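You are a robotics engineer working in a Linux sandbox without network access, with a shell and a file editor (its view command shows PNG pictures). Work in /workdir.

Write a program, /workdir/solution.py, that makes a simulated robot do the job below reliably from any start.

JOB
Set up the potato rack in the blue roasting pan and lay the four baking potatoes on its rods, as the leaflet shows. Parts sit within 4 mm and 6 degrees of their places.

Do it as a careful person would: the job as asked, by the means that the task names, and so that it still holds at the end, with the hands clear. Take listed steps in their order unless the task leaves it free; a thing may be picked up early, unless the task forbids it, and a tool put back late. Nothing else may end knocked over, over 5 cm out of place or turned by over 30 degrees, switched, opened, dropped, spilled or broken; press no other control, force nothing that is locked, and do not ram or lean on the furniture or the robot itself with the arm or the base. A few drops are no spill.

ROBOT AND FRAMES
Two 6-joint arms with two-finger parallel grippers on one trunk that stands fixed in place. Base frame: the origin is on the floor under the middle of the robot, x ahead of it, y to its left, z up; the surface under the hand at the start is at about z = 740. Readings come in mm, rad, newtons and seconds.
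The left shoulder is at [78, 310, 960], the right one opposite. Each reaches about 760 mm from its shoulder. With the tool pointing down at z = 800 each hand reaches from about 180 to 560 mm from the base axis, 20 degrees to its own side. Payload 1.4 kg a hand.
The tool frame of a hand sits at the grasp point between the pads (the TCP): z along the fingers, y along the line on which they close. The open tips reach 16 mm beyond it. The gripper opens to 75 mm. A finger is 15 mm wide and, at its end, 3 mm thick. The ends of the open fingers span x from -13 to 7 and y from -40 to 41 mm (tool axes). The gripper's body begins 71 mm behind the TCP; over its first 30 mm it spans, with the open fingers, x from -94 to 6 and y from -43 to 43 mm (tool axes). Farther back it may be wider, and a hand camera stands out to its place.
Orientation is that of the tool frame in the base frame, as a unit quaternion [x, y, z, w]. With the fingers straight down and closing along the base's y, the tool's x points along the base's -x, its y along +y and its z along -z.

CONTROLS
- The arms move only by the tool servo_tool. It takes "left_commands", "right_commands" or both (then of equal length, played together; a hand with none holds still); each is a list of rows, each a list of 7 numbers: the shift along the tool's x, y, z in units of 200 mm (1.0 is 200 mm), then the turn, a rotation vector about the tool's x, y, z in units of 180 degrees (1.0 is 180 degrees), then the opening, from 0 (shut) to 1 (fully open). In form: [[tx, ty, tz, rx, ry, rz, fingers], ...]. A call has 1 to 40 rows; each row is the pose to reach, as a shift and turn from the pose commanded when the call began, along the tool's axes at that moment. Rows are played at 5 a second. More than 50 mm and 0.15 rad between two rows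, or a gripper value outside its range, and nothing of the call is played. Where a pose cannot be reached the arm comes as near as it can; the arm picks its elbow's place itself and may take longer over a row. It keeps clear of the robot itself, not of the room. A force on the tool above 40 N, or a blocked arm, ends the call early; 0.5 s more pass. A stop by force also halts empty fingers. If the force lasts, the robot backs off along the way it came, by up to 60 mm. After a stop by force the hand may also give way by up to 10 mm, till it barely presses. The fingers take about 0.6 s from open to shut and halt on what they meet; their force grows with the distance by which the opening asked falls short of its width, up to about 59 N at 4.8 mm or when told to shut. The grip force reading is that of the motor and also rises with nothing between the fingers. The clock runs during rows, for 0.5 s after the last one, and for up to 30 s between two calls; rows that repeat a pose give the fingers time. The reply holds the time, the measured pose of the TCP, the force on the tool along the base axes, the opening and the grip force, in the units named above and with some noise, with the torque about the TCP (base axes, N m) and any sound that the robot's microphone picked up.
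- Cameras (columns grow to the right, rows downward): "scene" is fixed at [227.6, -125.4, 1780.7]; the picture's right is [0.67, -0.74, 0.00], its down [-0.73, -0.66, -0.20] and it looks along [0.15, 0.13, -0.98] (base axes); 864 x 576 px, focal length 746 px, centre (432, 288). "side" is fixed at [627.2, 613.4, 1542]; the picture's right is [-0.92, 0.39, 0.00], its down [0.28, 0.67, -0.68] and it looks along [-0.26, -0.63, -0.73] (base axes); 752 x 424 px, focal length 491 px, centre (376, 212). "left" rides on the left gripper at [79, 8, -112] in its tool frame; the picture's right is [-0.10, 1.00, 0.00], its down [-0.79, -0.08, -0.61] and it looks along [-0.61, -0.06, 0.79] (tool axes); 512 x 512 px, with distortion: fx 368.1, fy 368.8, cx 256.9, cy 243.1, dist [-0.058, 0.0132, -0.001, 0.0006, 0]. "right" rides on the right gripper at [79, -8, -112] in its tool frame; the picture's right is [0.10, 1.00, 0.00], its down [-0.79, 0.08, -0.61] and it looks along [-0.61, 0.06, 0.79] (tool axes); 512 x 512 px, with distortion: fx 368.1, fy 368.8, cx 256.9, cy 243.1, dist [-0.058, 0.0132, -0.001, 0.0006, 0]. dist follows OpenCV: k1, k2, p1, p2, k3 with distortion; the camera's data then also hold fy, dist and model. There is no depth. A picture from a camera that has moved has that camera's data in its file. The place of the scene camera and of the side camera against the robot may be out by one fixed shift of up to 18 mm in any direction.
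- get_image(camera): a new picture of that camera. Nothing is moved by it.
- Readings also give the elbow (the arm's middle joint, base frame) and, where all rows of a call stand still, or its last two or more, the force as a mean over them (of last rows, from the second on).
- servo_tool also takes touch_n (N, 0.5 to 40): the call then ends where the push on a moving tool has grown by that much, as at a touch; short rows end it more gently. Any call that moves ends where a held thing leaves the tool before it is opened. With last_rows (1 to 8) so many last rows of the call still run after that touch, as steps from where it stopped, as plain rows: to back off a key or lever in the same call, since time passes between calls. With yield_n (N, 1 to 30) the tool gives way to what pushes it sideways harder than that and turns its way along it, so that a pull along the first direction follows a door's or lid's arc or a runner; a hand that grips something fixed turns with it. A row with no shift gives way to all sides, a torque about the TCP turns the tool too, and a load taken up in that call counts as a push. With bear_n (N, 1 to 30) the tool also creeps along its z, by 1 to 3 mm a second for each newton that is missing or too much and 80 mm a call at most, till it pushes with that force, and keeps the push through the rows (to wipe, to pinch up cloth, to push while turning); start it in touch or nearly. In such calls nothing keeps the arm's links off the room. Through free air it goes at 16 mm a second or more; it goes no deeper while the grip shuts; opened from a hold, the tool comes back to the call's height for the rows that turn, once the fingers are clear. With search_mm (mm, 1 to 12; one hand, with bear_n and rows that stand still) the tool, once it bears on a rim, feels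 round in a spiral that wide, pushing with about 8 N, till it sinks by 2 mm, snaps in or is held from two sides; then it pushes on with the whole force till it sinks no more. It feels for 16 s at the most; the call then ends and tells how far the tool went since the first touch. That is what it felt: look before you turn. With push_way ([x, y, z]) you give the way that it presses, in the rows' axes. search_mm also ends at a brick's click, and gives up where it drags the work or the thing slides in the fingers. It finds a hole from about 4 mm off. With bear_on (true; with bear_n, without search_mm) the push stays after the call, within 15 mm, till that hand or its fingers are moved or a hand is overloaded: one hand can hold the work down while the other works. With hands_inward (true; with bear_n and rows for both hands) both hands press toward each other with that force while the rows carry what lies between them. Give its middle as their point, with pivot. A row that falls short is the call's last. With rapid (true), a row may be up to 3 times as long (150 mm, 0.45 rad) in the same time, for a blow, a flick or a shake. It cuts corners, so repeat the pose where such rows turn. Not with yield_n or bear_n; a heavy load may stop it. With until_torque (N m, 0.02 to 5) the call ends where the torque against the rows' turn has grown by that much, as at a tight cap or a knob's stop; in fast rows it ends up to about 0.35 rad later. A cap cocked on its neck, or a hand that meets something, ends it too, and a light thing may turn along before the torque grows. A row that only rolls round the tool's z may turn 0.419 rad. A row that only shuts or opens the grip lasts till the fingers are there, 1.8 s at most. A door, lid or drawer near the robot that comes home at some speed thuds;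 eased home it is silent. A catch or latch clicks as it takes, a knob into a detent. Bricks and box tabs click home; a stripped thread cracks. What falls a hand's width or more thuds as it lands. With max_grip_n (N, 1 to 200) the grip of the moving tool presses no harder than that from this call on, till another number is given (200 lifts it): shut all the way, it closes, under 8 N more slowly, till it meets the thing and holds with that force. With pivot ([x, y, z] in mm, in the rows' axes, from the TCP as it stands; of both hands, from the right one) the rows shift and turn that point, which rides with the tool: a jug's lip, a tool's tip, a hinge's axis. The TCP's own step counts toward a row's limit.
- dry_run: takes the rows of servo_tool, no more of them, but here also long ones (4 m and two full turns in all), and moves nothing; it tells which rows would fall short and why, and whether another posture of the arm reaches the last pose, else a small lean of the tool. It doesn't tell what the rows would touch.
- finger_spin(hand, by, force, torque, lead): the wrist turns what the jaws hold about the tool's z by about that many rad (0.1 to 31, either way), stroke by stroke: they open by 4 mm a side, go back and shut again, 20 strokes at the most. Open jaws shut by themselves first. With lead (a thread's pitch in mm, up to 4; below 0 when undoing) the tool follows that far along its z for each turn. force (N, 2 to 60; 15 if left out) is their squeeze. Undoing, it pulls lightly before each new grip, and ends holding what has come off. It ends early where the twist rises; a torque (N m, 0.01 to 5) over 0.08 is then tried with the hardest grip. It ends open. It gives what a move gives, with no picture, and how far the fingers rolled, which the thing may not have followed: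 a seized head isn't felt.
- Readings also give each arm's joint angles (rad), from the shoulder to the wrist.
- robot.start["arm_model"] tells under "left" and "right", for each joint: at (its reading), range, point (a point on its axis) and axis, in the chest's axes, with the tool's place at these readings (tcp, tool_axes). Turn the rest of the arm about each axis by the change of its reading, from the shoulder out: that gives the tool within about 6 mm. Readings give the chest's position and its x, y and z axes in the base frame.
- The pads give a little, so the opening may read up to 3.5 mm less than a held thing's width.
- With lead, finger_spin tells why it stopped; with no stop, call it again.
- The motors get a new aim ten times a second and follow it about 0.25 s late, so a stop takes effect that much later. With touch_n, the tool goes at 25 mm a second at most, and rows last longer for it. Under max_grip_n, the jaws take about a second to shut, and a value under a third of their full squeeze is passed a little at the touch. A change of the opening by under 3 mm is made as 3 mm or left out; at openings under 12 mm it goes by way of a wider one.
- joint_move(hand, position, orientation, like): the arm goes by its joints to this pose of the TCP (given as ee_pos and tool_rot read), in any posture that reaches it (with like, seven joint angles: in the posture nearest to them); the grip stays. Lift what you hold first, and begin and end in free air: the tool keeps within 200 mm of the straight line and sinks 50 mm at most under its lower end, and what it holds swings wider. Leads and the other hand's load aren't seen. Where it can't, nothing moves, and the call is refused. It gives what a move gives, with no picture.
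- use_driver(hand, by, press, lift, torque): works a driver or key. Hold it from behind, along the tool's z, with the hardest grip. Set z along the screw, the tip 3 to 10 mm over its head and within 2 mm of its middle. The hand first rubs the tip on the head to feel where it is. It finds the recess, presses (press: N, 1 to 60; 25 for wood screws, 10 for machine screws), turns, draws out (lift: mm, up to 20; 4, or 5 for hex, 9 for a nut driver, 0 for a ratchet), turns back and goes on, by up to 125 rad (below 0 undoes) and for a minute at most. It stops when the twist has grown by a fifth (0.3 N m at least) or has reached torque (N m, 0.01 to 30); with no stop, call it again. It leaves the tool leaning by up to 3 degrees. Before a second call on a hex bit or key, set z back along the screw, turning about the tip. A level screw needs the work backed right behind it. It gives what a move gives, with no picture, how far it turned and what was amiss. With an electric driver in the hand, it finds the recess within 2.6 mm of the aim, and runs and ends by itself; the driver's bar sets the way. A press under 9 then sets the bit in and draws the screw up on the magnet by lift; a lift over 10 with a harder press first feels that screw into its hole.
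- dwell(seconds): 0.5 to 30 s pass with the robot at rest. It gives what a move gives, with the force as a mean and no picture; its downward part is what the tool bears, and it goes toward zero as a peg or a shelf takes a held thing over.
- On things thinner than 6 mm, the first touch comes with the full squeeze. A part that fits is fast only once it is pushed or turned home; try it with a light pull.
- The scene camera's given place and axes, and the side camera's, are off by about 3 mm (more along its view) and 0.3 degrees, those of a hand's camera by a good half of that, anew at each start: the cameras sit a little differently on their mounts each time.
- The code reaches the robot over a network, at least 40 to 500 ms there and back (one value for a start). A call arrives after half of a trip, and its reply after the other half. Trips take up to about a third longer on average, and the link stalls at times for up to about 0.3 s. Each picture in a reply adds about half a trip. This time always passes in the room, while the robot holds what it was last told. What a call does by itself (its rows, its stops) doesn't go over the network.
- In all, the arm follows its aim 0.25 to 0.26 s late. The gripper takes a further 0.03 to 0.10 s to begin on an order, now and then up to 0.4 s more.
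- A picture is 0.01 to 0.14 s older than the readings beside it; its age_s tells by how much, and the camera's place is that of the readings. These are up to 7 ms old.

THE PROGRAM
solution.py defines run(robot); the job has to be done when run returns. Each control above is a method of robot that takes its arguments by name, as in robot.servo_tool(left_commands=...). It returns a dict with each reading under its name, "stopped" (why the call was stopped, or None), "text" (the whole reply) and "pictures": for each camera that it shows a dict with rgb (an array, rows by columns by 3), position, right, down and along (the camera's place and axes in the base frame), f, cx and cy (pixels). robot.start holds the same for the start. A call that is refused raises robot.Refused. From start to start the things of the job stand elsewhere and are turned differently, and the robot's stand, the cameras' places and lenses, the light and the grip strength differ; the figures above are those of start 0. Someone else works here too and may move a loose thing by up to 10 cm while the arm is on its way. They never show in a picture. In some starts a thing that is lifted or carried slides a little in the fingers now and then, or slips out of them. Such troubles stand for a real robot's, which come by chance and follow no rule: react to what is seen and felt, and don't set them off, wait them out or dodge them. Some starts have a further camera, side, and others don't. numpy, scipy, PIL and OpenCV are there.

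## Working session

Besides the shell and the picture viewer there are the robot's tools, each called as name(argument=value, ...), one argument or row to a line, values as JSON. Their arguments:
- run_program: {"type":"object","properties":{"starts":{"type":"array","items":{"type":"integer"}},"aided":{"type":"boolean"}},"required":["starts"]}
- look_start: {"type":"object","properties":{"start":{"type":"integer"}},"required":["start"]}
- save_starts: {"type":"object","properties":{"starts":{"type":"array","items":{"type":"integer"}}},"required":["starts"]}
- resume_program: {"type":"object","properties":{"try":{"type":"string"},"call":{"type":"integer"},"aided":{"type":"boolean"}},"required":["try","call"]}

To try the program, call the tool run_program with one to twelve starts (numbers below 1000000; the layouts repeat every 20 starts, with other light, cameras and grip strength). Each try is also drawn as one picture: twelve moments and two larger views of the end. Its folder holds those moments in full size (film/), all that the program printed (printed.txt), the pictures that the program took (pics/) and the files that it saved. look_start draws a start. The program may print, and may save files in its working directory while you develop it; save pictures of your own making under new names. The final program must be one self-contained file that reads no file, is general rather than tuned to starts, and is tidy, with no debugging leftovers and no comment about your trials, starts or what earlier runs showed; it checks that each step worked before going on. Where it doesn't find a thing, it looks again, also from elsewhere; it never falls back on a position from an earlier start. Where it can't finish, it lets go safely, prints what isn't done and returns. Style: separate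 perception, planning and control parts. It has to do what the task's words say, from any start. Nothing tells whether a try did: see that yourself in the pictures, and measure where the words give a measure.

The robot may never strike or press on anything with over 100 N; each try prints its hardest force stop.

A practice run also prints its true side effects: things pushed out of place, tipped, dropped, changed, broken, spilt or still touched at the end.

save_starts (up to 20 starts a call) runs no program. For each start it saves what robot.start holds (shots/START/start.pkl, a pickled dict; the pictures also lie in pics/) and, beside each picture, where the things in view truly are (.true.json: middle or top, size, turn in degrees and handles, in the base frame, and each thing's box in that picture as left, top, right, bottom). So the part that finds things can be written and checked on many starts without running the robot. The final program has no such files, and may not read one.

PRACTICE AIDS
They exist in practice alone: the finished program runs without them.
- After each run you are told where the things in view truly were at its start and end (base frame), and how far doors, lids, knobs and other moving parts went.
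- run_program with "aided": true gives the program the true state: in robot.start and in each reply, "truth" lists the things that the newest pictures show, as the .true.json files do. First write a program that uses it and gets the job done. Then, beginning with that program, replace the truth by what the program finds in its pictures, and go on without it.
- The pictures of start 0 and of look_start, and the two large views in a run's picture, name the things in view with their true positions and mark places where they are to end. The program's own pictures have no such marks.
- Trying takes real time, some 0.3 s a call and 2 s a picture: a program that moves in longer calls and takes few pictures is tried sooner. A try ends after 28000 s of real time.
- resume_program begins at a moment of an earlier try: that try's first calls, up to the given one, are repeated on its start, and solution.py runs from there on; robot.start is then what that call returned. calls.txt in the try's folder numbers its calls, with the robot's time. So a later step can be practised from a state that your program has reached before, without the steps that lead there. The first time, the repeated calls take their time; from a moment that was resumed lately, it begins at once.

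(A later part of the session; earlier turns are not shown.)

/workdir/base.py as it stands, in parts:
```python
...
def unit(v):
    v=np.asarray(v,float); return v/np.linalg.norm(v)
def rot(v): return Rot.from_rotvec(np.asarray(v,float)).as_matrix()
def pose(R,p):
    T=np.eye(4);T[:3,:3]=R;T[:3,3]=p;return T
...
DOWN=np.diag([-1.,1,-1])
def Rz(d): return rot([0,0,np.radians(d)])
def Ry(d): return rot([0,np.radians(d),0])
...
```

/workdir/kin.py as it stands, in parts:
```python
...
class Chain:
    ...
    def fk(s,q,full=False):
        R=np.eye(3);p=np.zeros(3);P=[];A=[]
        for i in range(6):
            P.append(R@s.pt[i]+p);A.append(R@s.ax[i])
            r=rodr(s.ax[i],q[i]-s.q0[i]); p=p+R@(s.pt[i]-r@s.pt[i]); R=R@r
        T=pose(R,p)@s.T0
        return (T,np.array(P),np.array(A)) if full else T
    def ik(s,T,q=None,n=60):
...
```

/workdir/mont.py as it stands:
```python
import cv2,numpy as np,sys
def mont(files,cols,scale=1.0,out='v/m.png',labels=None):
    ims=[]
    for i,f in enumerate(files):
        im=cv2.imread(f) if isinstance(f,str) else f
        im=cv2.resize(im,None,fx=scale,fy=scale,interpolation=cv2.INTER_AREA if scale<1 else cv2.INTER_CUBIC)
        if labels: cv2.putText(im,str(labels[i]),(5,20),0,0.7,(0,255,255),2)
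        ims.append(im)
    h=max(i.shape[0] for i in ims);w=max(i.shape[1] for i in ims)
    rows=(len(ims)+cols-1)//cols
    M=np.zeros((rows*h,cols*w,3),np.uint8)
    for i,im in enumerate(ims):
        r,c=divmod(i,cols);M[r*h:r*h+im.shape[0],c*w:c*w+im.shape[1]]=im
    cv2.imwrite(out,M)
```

View /workdir/v/a.png

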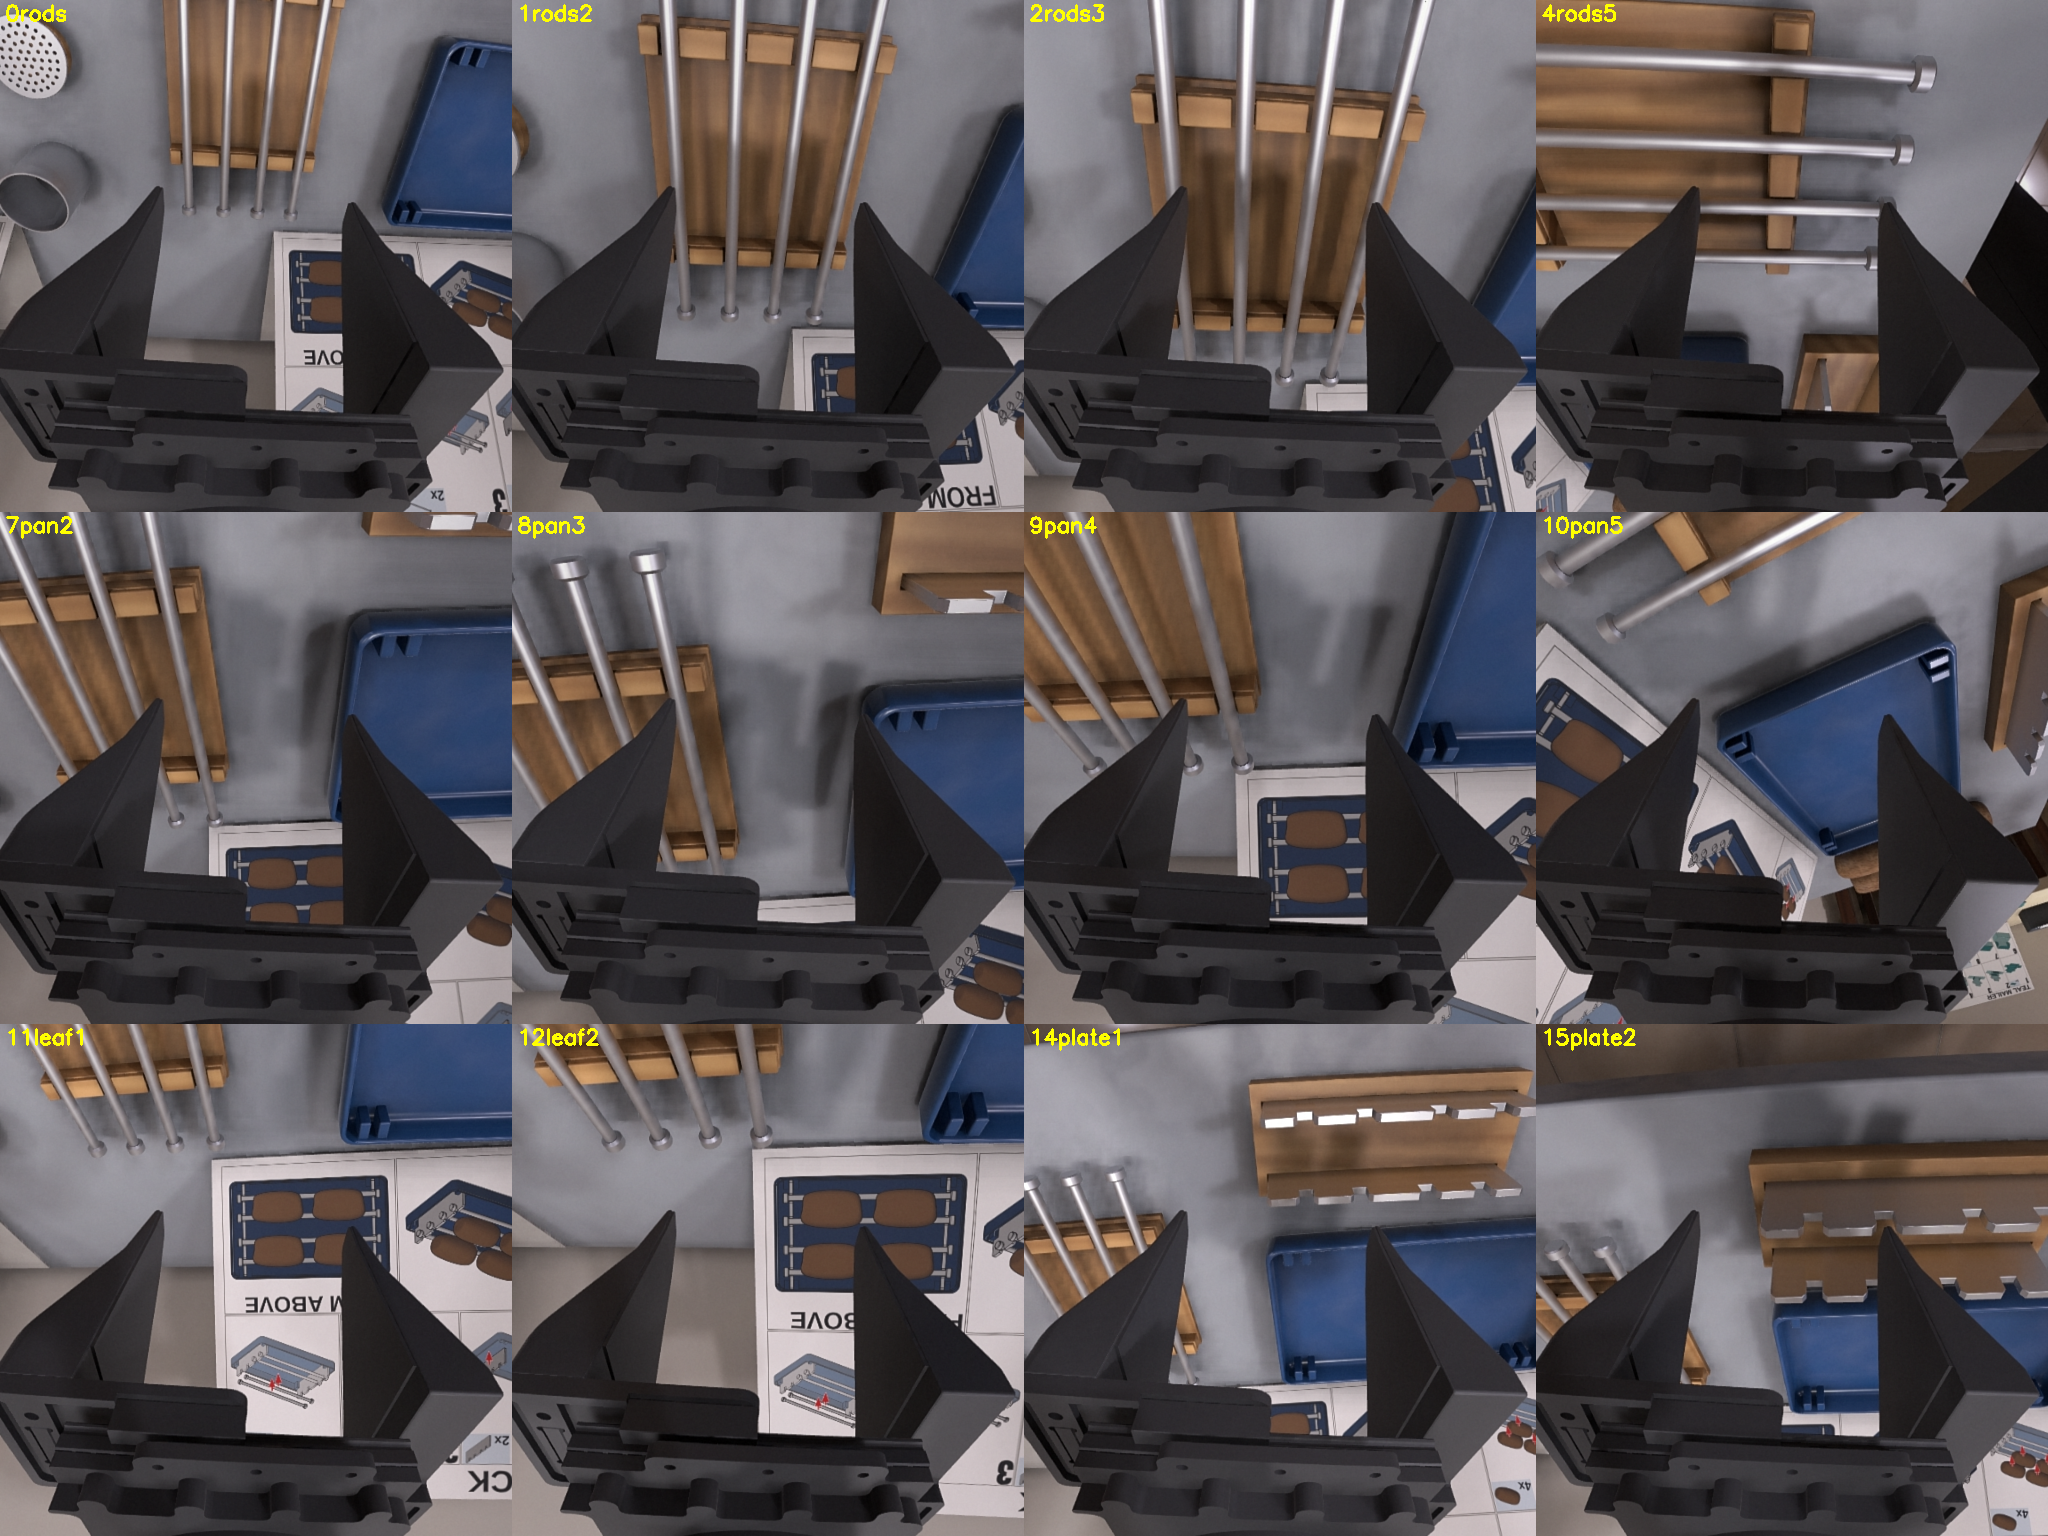

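View /workdir/v/b.png

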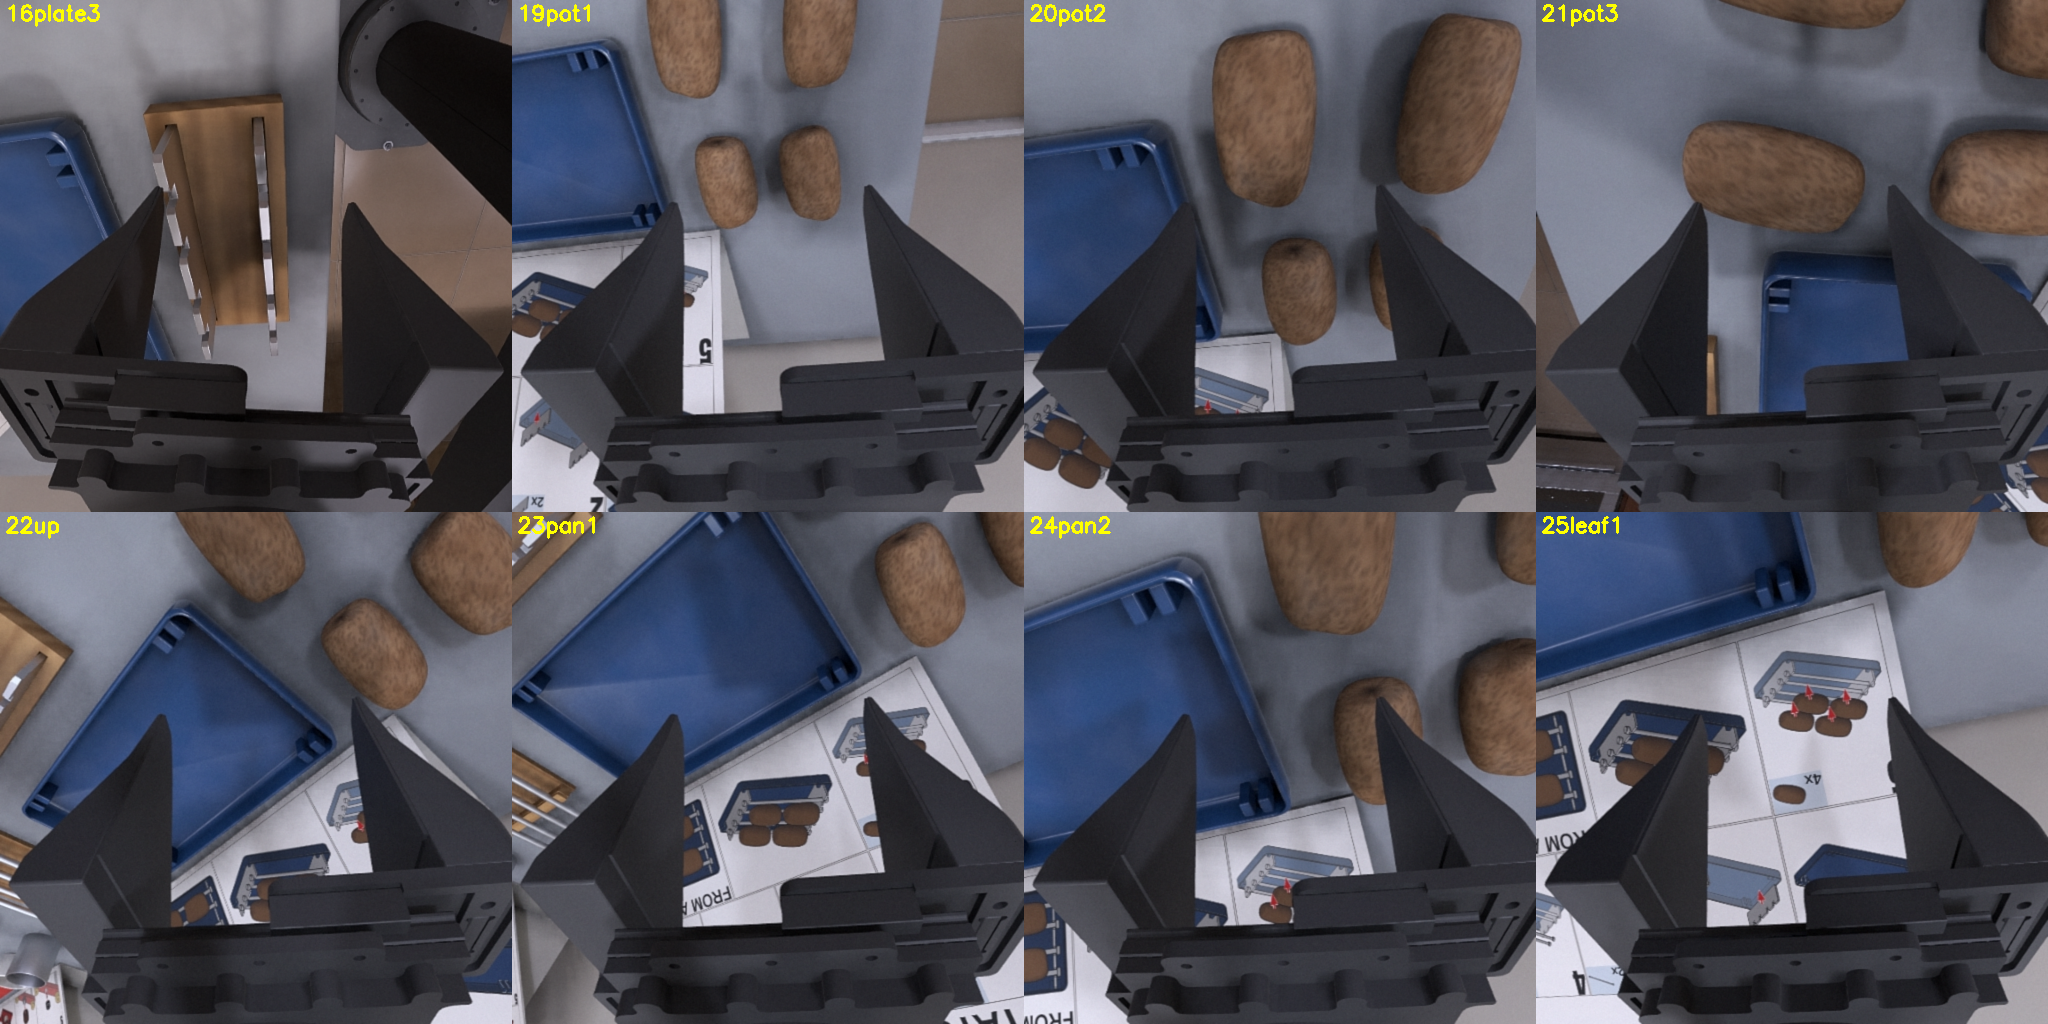

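```bash
cd /workdir; cat kin.py > base.py; cat >> base.py <<'E'
import cv2
inv=np.linalg.inv
def tool(r,h): return pose(Rot.from_quat(r[h+'_tool_rot']).as_matrix(),r[h+'_ee_pos'])
def joints(r,h): return np.array(r[h+'_joint angles'])[Chain.J]
def rv(R): return Rot.from_matrix(R[:3,:3]).as_rotvec()
LOG=[]
class Arm:
    def __init__(s,robot,h):
        s.r=robot;s.h=h;s.cmd=tool(robot.start,h);s.g=1.0;s.ch=Chain(robot.start,h);s.last=robot.start
    def ok(s,T):
        q,e=s.ch.ik(T,joints(s.last,s.h))
        return q if e<0.5 and (q>s.ch.lim[:,0]+0.08).all() and (q<s.ch.lim[:,1]-0.08).all() and q[2]>0.35 else None
    def play(s,Ts,g=None,hold=2,**kw):
        g=s.g if g is None else g
        Ts=list(Ts)+[Ts[-1]]*hold
        while Ts:
            part,Ts=Ts[:40],Ts[40:]
            rows=[]
            for T in part:
                D=inv(s.cmd)@T; rows.append([float(x) for x in (*(D[:3,3]/200),*(rv(D)/np.pi),g)])
            r=s.r.servo_tool(**{s.h+'_commands':rows},**kw)
            s.cmd=part[-1];s.g=g;s.last=r
            if r['stopped'] or 'short' in r['text']: print('STOP',r['stopped'],r['text'][:300]); s.cmd=tool(r,s.h); return r
        return r
    def line(s,T,g=None,step=35,astep=0.12,hold=2,**kw):
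        D=inv(s.cmd)@T; v=rv(D)
        n=max(1,int(np.ceil(max(np.linalg.norm(D[:3,3])/step,np.linalg.norm(v)/astep))))
        return s.play([s.cmd@pose(rot(v*k/n),D[:3,3]*k/n) for k in range(1,n+1)],g,hold,**kw)
    def go(s,T,g=None,hold=2):
        q0,_=s.ch.ik(s.cmd,joints(s.last,s.h)); q1=s.ok(T)
        if q1 is None: return None
        n=1
        while True:
            Ts=[s.ch.fk(q0+(q1-q0)*k/n) for k in range(n+1)]
            if all(np.linalg.norm(a[:3,3]-b[:3,3])<40 and np.linalg.norm(rv(inv(a)@b))<0.13 for a,b in zip(Ts,Ts[1:])): break
            n+=1
        return s.play(Ts[1:],g,hold)
    def jm(s,T):
        r=s.r.joint_move(hand=s.h,position=[float(x) for x in T[:3,3]],orientation=[float(x) for x in Rot.from_matrix(T[:3,:3]).as_quat()])
        s.cmd=T;s.last=r;return r
    def snap(s,tag,cams=None):
        for c in cams or [s.h]:
            r=s.r.get_image(camera=c); LOG.append((tag,c,r,s.last,s.cmd))
        return r
def save(): pickle.dump(LOG,open('log.pkl','wb'))
def look(P,d,R,h,row=120):
    # tool pose with orientation R such that P is seen at distance d in picture row
    a=np.radians(37.7)+np.arctan((row-243)/368)
    ray=np.array([-np.sin(a),(0.06 if h=='right' else -0.06),np.cos(a)])
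    c=np.array([79,-8 if h=='right' else 8,-112])
    return pose(R,np.asarray(P,float)-R@(c+unit(ray)*d))
E
cat base.py > solution.py; cat >> solution.py <<'E'
def run(robot):
    rng=np.random.default_rng(1)
    pan=[t for t in robot.start['truth'] if t['name']=='roasting pan'][0]; pc=np.array(pan['centre'])
    for h,sg in(('right',-1),('left',1)):
        A=Arm(robot,h)
        T=pose(DOWN,[330,sg*330,950]); r=A.jm(T); print(r['text'][:200],'\n',np.round(tool(r,h)[:3,3]-T[:3,3],1),np.round(np.degrees(rv(tool(r,h)@inv(T))),1))
        n=0
        while n<22:
            R=Rz(-sg*rng.uniform(-10,80))@Ry(-rng.uniform(0,35))@Rz(rng.uniform(-30,30))@DOWN
            if n<14: P=pc;d=rng.uniform(230,380)
            else: P=pc+[rng.choice([-70,70]),sg*110,0];d=rng.uniform(130,200)
            T=look(P,d,R,h,rng.uniform(90,160))
            cam=(T@[79,0,-112,1])
            if T[2,3]<(840 if n<14 else 815) or cam[2]<870 or T[0,3]>pc[0]+50 or A.ok(T) is None: continue
            up=A.cmd.copy()
            A.go(T,g=(1.0 if n%2 else 0.07),hold=3); r=A.last; A.snap(f'{h}{n}');n+=1
            print(h,n,np.round(T[:3,3]),np.round(tool(r,h)[:3,3]-T[:3,3],1),np.round(np.degrees(rv(tool(r,h)@inv(T))),1),r[h+'_mean force'],r[h+'_gripper_width'])
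        A.go(pose(DOWN,[300,sg*420,950]))
    A.snap('end',['scene','side'])
    save()
E
```

```text
(no output)
```

run_program(
  starts=[3],
  aided=true,
)

```text
start 3: the program ran to its end; ended at 141 s after 94 calls; force stops 0; side effects: none; picture: runs/003_start3/film.png
truly, at the start (base frame, mm): roasting pan middle [535.0, 0.0, 754.0], turned -90.0 degrees; notched plate middle [331.0, -12.0, 772.0], turned -96.0 degrees; notched plate middle [379.0, -17.0, 772.0], turned -96.0 degrees; rack rod middle [453.0, -218.0, 762.0], turned -8.0 degrees; rack rod middle [448.0, -251.0, 762.0], turned -8.0 degrees; rack rod middle [443.0, -284.0, 762.0], turned -8.0 degrees; rack rod middle [438.0, -316.0, 762.0], turned -8.0 degrees; baking potato middle [434.0, 190.0, 760.0], turned -6.0 degrees; baking potato middle [436.0, 288.0, 760.0], turned 175.0 degrees; baking potato middle [561.0, 200.0, 760.0], turned -178.0 degrees; baking potato middle [560.0, 278.0, 760.0], turned 7.0 degrees; plate holder middle [355.0, -15.0, 749.0], turned -96.0 degrees; rod rest middle [445.0, -268.0, 751.0], turned -98.0 degrees; spacer sleeve middle [380.0, -480.0, 761.0], turned -90.0 degrees; ricing disc middle [480.0, -450.0, 761.0], turned -90.0 degrees; disc rest middle [480.0, -450.0, 750.0], turned -90.0 degrees
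truly, at the end (base frame, mm): roasting pan middle [535.0, 0.0, 754.0], turned -90.0 degrees; notched plate middle [331.0, -12.0, 772.0], turned -96.0 degrees; notched plate middle [379.0, -17.0, 772.0], turned -96.0 degrees; rack rod middle [453.0, -218.0, 762.0], turned -8.0 degrees; rack rod middle [448.0, -251.0, 762.0], turned -8.0 degrees; rack rod middle [443.0, -284.0, 762.0], turned -8.0 degrees; rack rod middle [438.0, -316.0, 762.0], turned -8.0 degrees; baking potato middle [434.0, 190.0, 760.0], turned -6.0 degrees; baking potato middle [436.0, 288.0, 760.0], turned 175.0 degrees; baking potato middle [561.0, 200.0, 760.0], turned -178.0 degrees; baking potato middle [560.0, 278.0, 760.0], turned 7.0 degrees; spacer sleeve middle [380.0, -480.0, 761.0], turned -90.0 degrees; spacer sleeve middle [380.0, -550.0, 761.0], turned -90.0 degrees; ricing disc middle [480.0, -450.0, 761.0], turned -90.0 degrees; disc rest middle [480.0, -450.0, 750.0], turned -90.0 degrees; press plunger middle [480.0, -550.0, 797.0], turned -90.0 degrees
2.5, 1.15, -0.14] 5.6
right 18 [ 455. -109.  817.] [-1.5 -0.  -5.1] [-0.7  0.9 -0.4] [2.17, 1.51, -0.58] 74.9
right 19 [ 482. -115.  821.] [-1.5  1.7  3.1] [ 0.5 -0.4  0.7] [-3.28, -0.92, 0.0] 4.3
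right 20 [ 579. -108.  816.] [-2.3 -3.1  3.2] [0.2 0.3 0.2] [-3.98, -2.37, 0.17] 74.5
right 21 [ 473. -119.  819.] [ 0.4  2.5 -6.3] [-0.6  0.1  0.6] [2.49, 1.38, -0.39] 5.2
right 22 [ 470. -108.  831.] [ 0.  -3.6 -5.3] [-0.7  0.7 -0.8] [3.05, 1.27, -0.18] 75.1
time: 72.7
left_ee_pos: [327.9, 331.9, 950.3]
left_tool_rot: [0.001, 1.0, 0.0, 0.002]
left_contact_force: [-3.0, -1.0, -0.8]
left_ft_torque: [-0.06, -0.04, -0.05]
left_gripper_width: 75.1
left_grip_fo 
 [-2.1  1.9  0.3] [ 0.  -0.2 -0.1]
left 1 [500.  55. 895.] [-1.3  3.8  4.2] [ 0.  -0.5  0.6] [-4.2, 1.8, -1.09] 5.0
left 2 [400.  43. 883.] [ 0.4  2.  -2.7] [ 0.1  0.8 -0.4] [2.08, -1.13, 0.04] 75.1
left 3 [476.  75. 853.] [-0.5 -1.7  3.6] [ 0.2 -0.8  0.5] [-3.2, 0.94, -0.23] 5.8
left 4 [462.  59. 959.] [0.6 0.5 1.6] [-0.9 -0.   0.5] [-3.27, 2.28, -1.3] 75.1
left 5 [470.   1. 879.] [-0.   0.4  7.1] [-0.3  0.4 -0.3] [-0.12, 0.3, 0.85] 5.8
left 6 [474. 152. 929.] [ 2.2 -1.9 -4.7] [0.3 0.1 0.2] [2.91, -0.91, 0.6] 75.1
left 7 [473.  79. 910.] [-0.2 -0.8  1.8] [-0.6 -0.4 -0.3] [-3.42, 1.82, -0.64] 5.9
left 8 [459.  39. 907.] [0.5 1.  3. ] [-0.6 -0.4 -0.3] [-3.21, 2.57, -0.95] 75.1
left 9 [396.  -8. 937.] [ 1.1  1.2 -5.8] [ 0.1  0.7 -0.2] [2.51, -1.92, 0.68] 5.0
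left 10 [459.  19. 859.] [-1.1 -4.1  3.9] [-0.4 -0.1 -0.2] [1.04, -1.09, 0.47] 74.5
left 11 [495. 154. 907.] [ 0.2 -1.5 -5.8] [0.6 0.6 0.4] [1.18, -0.87, -0.26] 6.1
left 12 [446. 113. 934.] [ 0.9  2.1 -9. ] [ 0.4  0.7 -0.4] [0.2, 0.4, -1.2] 75.1
left 13 [485.  68. 876.] [ 2.8 -1.   6.9] [ 0.5 -0.9 -0.4] [0.13, -0.33, 0.9] 5.0
left 14 [498.  60. 852.] [3.  1.5 4. ] [-0.1 -0.8  0.9] [-3.4, 1.42, -0.27] 75.1
left 15 [476. 104. 834.] [0.6 0.3 3.9] [-0.8 -0.2  0.6] [-3.3, 1.87, 0.07] 5.6
left 16 [462. 109. 817.] [ 0.3  4.7 -4.1] [0.7 0.6 0.7] [2.42, -1.04, -0.54] 74.5
left 17 [474. 113. 832.] [ 0.7 -1.2  3.4] [ 0.2 -0.8 -0.6] [-2.83, 0.78, -0.17] 6.1
left 18 [453. 114. 830.] [ 0.8  1.5 -4.8] [ 0.1  1.  -0.4] [2.41, -0.68, -0.72] 75.1
left 19 [472. 115. 823.] [-0.5 -0.7  3.7] [ 0.1 -0.8  0.1] [-3.02, 0.76, 0.23] 5.9
left 20 [469. 127. 833.] [-1.4 -0.2 -5.8] [0.8 0.7 0.1] [2.94, -1.34, -0.61] 75.1
left 21 [453. 137. 827.] [-1.3 -2.  -4.1] [ 0.1  0.8 -0.9] [2.38, -0.87, -0.36] 5.0
left 22 [451. 128. 823.] [-0.5  0.6 -0.7] [-0.4  0.2  0.4] [-1.76, 0.62, -0.35] 75.1
```

```bash
cd /workdir; python3 -c "
from mont import *
import pickle
L=pickle.load(open('runs/003_start3/log.pkl','rb'))
ims=[r['pictures'][c]['rgb'][:,:,::-1].copy() for t,c,r,_,_ in L];lab=[f'{i}{t[0]}' for i,t in enumerate(L)]
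k=[0,1,2,3,4,6,14,15,17,19,22,25]
mont([ims[i] for i in k],4,1.0,'v/a.png',[lab[i] for i in k])
"; head -30 runs/003_start3/printed.txt | cut -c1-150
```

```text
time: 1.3
left_ee_pos: [264.8, 461.5, 955.5]
left_tool_rot: [0.0, 1.0, 0.005, -0.002]
left_contact_force: [-0.3, 1.0, 0.3]
left_ft_torque: [0.01, -0.01, 0.01]
left_gripper_width: 75.1
left_grip_force: 
 [ 3.4  1.5 -0.8] [-0.2  0.1 -0.1]
right 1 [402. -97. 934.] [ 0.8 -0.4 -1.6] [-0.7  0.4 -0.2] [1.72, 0.53, 0.36] 5.0
right 2 [456. -54. 917.] [-1.3  0.7  0.6] [ 0.7 -0.  -0.5] [-2.27, -1.4, -1.01] 75.1
right 3 [489. -88. 951.] [-1.1  1.8  3.9] [-0.  -0.5 -0.5] [-4.26, -1.77, -1.5] 5.0
right 4 [499. -54. 857.] [ 1.3 -0.8  9.3] [ 0.6 -0.9  0.3] [-0.57, -0.24, 0.64] 74.7
right 5 [482. -74. 858.] [-2.2  0.7 -5.7] [-0.6  0.8 -0.1] [2.7, 1.46, 0.01] 4.3
right 6 [499. -41. 862.] [-1.6 -0.8  3. ] [ 0.3 -0.2  0.3] [-3.42, -2.04, -0.4] 74.7
right 7 [ 461. -102.  939.] [ 1.7 -0.6 -5.1] [-0.7  0.3  0.3] [2.73, 1.11, 0.84] 5.6
right 8 [390. -22. 934.] [ 2.3  2.3 -1.5] [0.5 0.2 0.5] [1.52, 1.86, 0.54] 75.1
right 9 [471. -23. 903.] [0.2 0.5 5.5] [ 0.  -0.5 -0.2] [-3.54, -2.86, -1.3] 6.1
right 10 [399. -21. 927.] [1.1 2.9 0. ] [-0.1  0.4  0.6] [2.07, 2.15, 0.84] 75.1
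right 11 [447.   2. 888.] [-1.1  2.4  6.9] [ 0.3 -0.3  0.7] [0.04, -0.12, 0.77] 5.4
right 12 [499. -84. 924.] [-0.7  0.7  3.4] [-0.2 -0.6 -0.3] [-3.81, -1.65, -1.2] 74.9
right 13 [427. -44. 978.] [ 0.2 -0.3 -5.3] [-0.2  0.8  0.5] [3.39, 2.07, 1.37] 5.2
right 14 [479. -69. 884.] [0.3 1.4 0.9] [-0.2  0.3 -0.3] [0.87, 0.6, 0.31] 74.9
right 15 [ 441. -117.  816.] [3.2 4.3 7.3] [ 0.6 -0.7  0.9] [-0.09, 0.28, 0.85] 5.0
right 16 [ 474. -116.  826.] [-1.7  0.   2.7] [-0.3 -0.6  0.7] [-3.31, -1.42, -0.45] 75.1
right 17 [ 467. -113.  829.] [-0.1 -2.7 -5.3] [-0.7  0.7 -1.1] [2.5, 1.15, -0.14] 5.6
right 18 [ 455. -109.  817.] [-1.5 -0.  -5.1] [-0.7  0.9 -0.4] [2.17, 1.51, -0.58] 74.9
right 19 [ 482. -115.  821.] [-1.5  1.7  3.1] [ 0.5 -0.4  0.7] [-3.28, -0.92, 0.0] 4.3
right 20 [ 579. -108.  816.] [-2.3 -3.1  3.2] [0.2 0.3 0.2] [-3.98, -2.37, 0.17] 74.5
right 21 [ 473. -119.  819.] [ 0.4  2.5 -6.3] [-0.6  0.1  0.6] [2.49, 1.38, -0.39] 5.2
right 22 [ 470. -108.  831.] [ 0.  -3.6 -5.3] [-0.7  0.7 -0.8] [3.05, 1.27, -0.18] 75.1
```

View /workdir/v/a.png

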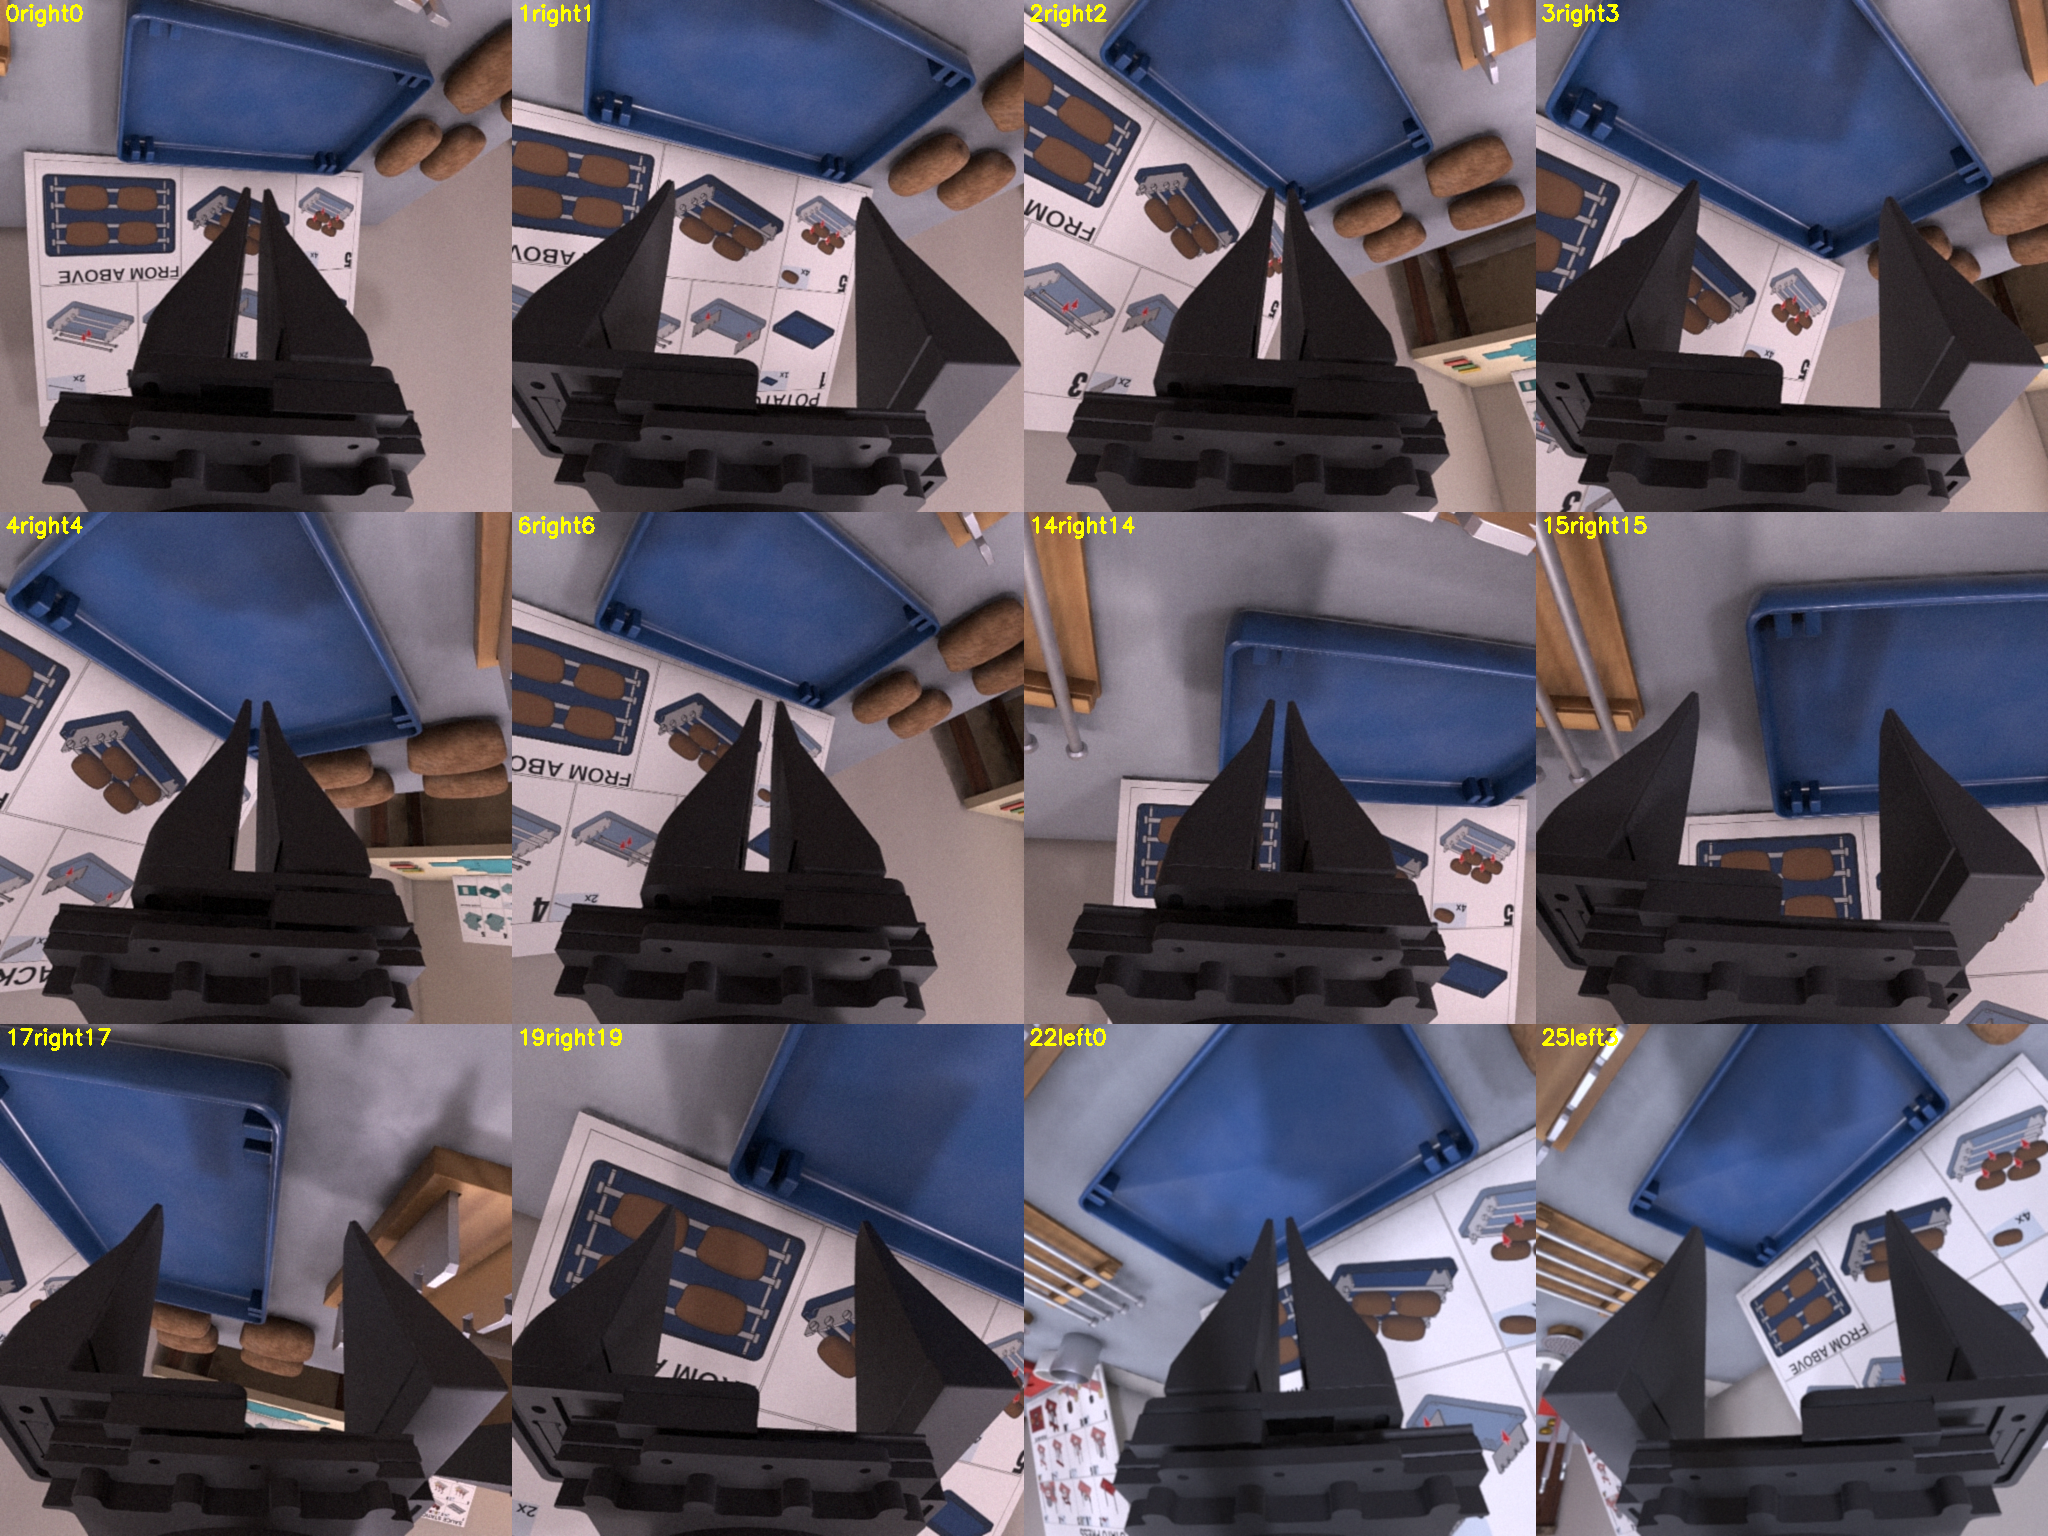

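```bash
cd /workdir; cat > t2.py <<'E'
from base import *
from mont import *
np.set_printoptions(precision=2,suppress=True,linewidth=160)
st=pickle.load(open('shots/3/start.pkl','rb'))
C={h:Chain(st,h) for h in('left','right')}
L=pickle.load(open('runs/003_start3/log.pkl','rb'))
pq=None
for t,c,r,last,cmd in L[:32]:
    q=joints(last,c);qc,_=C[c].ik(cmd,q)
    print(t,np.degrees(q-qc),np.sign(q-pq) if pq is not None else '',(C[c].fk(q)-tool(last,c))[:3,3]);pq=q
def crop(i,x,y,w=60,L=L):
    im=L[i][2]['pictures'][L[i][1]]['rgb'][:,:,::-1]
    im=im[max(0,y-w):y+w,max(0,x-w):x+w].astype(float)
    return np.clip((im/np.percentile(im[...,0],85))**0.9*230,0,255).astype(np.uint8)
L2=pickle.load(open('runs/002_start16/log.pkl','rb'))
mont([crop(19,260,130),crop(17,250,95),crop(4,60,90),crop(3,60,110),crop(24,130,90,L=L2),crop(25,240,75,L=L2),crop(10,395,150,L=L2),crop(12,450,90,L=L2)],4,4,'v/a.png')
E
python3 t2.py
```

```text
right0 [ 0.08  0.65 -0.74  0.76  0.48  0.06]  [ 0.02 -0.09  0.36]
right1 [-0.06 -0.56  0.75 -0.63 -0.46  0.53] [ 1.  1. -1.  1.  1. -1.] [0.07 0.05 0.37]
right2 [ 0.28 -0.68  0.25 -0.2   0.37  0.67] [-1.  1. -1.  1. -1. -1.] [ 0.22 -0.38  0.35]
right3 [-0.19 -1.34  0.43 -0.08 -0.26 -0.43] [ 1.  1.  1. -1.  1.  1.] [-0.08  0.07 -0.03]
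right4 [ 0.25  0.73 -0.03  0.19  0.24  0.37] [-1. -1.  1. -1. -1. -1.] [-0.34 -0.16 -0.17]
right5 [-0.08 -0.98  1.08 -0.38 -0.34 -0.4 ] [ 1.  1. -1.  1.  1.  1.] [ 0.1  -0.13  0.18]
right6 [-0.    0.9  -0.43  0.15  0.45 -0.44] [-1. -1.  1. -1. -1.  1.] [-0.09 -0.46  0.33]
right7 [-0.18  0.33 -0.13 -0.65 -0.73 -0.62] [ 1. -1.  1.  1.  1.  1.] [-0.51 -0.01 -0.04]
right8 [ 0.17 -0.28 -0.77  0.67  0.48  0.35] [-1.  1. -1.  1. -1. -1.] [-0.04  0.    0.33]
right9 [ 0.07  0.96 -1.55  0.85 -0.46 -0.53] [ 1. -1.  1. -1.  1.  1.] [-0.3  -0.02 -0.18]
right10 [ 0.19 -0.6  -0.4   0.46 -0.25 -0.38] [-1.  1.  1. -1.  1.  1.] [ 0.09 -0.22 -0.43]
right11 [ 0.23 -0.55  0.38 -0.16  0.46  0.44] [-1.  1. -1.  1. -1. -1.] [-0.26 -0.2  -0.6 ]
right12 [-0.15  0.77 -0.05 -0.03 -0.46 -0.55] [ 1. -1.  1. -1.  1.  1.] [ 0.12  0.25 -0.13]
right13 [ 0.17  0.35 -0.89  0.82  0.28  0.44] [-1. -1.  1. -1. -1. -1.] [-0.09 -0.2   0.12]
right14 [ 0.22 -0.55 -0.86  0.47 -0.52 -0.65] [-1.  1.  1. -1.  1.  1.] [-0.27  0.15  0.15]
right15 [ 0.3  -0.92  1.06 -0.52  0.31 -0.45] [-1.  1. -1.  1. -1.  1.] [-0.31  0.37 -0.35]
right16 [-0.17  1.05 -0.57  0.57  0.59  0.7 ] [ 1. -1.  1. -1. -1. -1.] [-0.09 -0.19 -0.25]
right17 [ 0.2   1.02 -0.47  0.49  0.45  0.48] [-1. -1.  1. -1. -1. -1.] [-0.46 -0.44 -0.84]
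right18 [ 0.19 -0.83  0.74 -0.34 -0.37 -0.54] [-1.  1. -1.  1.  1.  1.] [-0.08 -0.01  0.15]
right19 [-0.31 -1.13  1.28 -0.01 -0.46 -0.33] [ 1.  1. -1. -1.  1.  1.] [-0.19 -0.16  0.13]
right20 [ 0.41  1.08 -0.63 -0.26  0.43 -0.2 ] [-1. -1.  1.  1. -1.  1.] [ 0.29 -0.22  0.34]
right21 [-0.26  0.9  -0.46  0.41  0.4   0.48] [ 1. -1.  1. -1. -1. -1.] [-0.15  0.31  0.52]
left0 [-0.23 -1.77  2.32 -0.99  0.48  0.29] [ 1.  1. -1.  1.  1.  1.] [ 0.17  0.3  -0.11]
left1 [-0.45  0.58 -0.31  0.45 -0.71 -0.58] [ 1. -1.  1. -1.  1.  1.] [-0.29 -0.05 -0.37]
left2 [ 0.42 -0.73  0.5  -0.47  0.74  0.65] [-1.  1. -1.  1. -1. -1.] [-0.05 -0.06 -0.32]
left3 [-0.31 -0.47  0.53 -0.47 -0.6   0.3 ] [ 1.  1. -1.  1.  1. -1.] [-0.31 -0.09 -0.39]
left4 [-0.26 -0.4  -0.99  1.36 -0.64 -0.36] [ 1.  1.  1. -1.  1.  1.] [-0.08  0.24 -0.08]
left5 [ 0.27  0.74 -0.23 -0.54  0.49  0.39] [-1. -1.  1.  1. -1. -1.] [0.02 0.4  0.36]
left6 [-0.04 -0.64  0.65 -0.71 -0.51 -0.26] [ 1.  1. -1.  1.  1.  1.] [ 0.35 -0.32  0.36]
left7 [-0.22 -0.89  0.86 -0.66 -0.41 -0.43] [ 1.  1. -1.  1.  1.  1.] [-0.01 -0.05  0.08]
left8 [-0.38  0.64  0.16 -0.37 -0.57 -0.51] [ 1. -1.  1.  1.  1.  1.] [ 0.13 -0.24  0.42]
left9 [ 0.38 -0.18 -0.59  0.55 -0.12  0.29] [-1.  1.  1. -1.  1. -1.] [-0.    0.14  0.08]
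```

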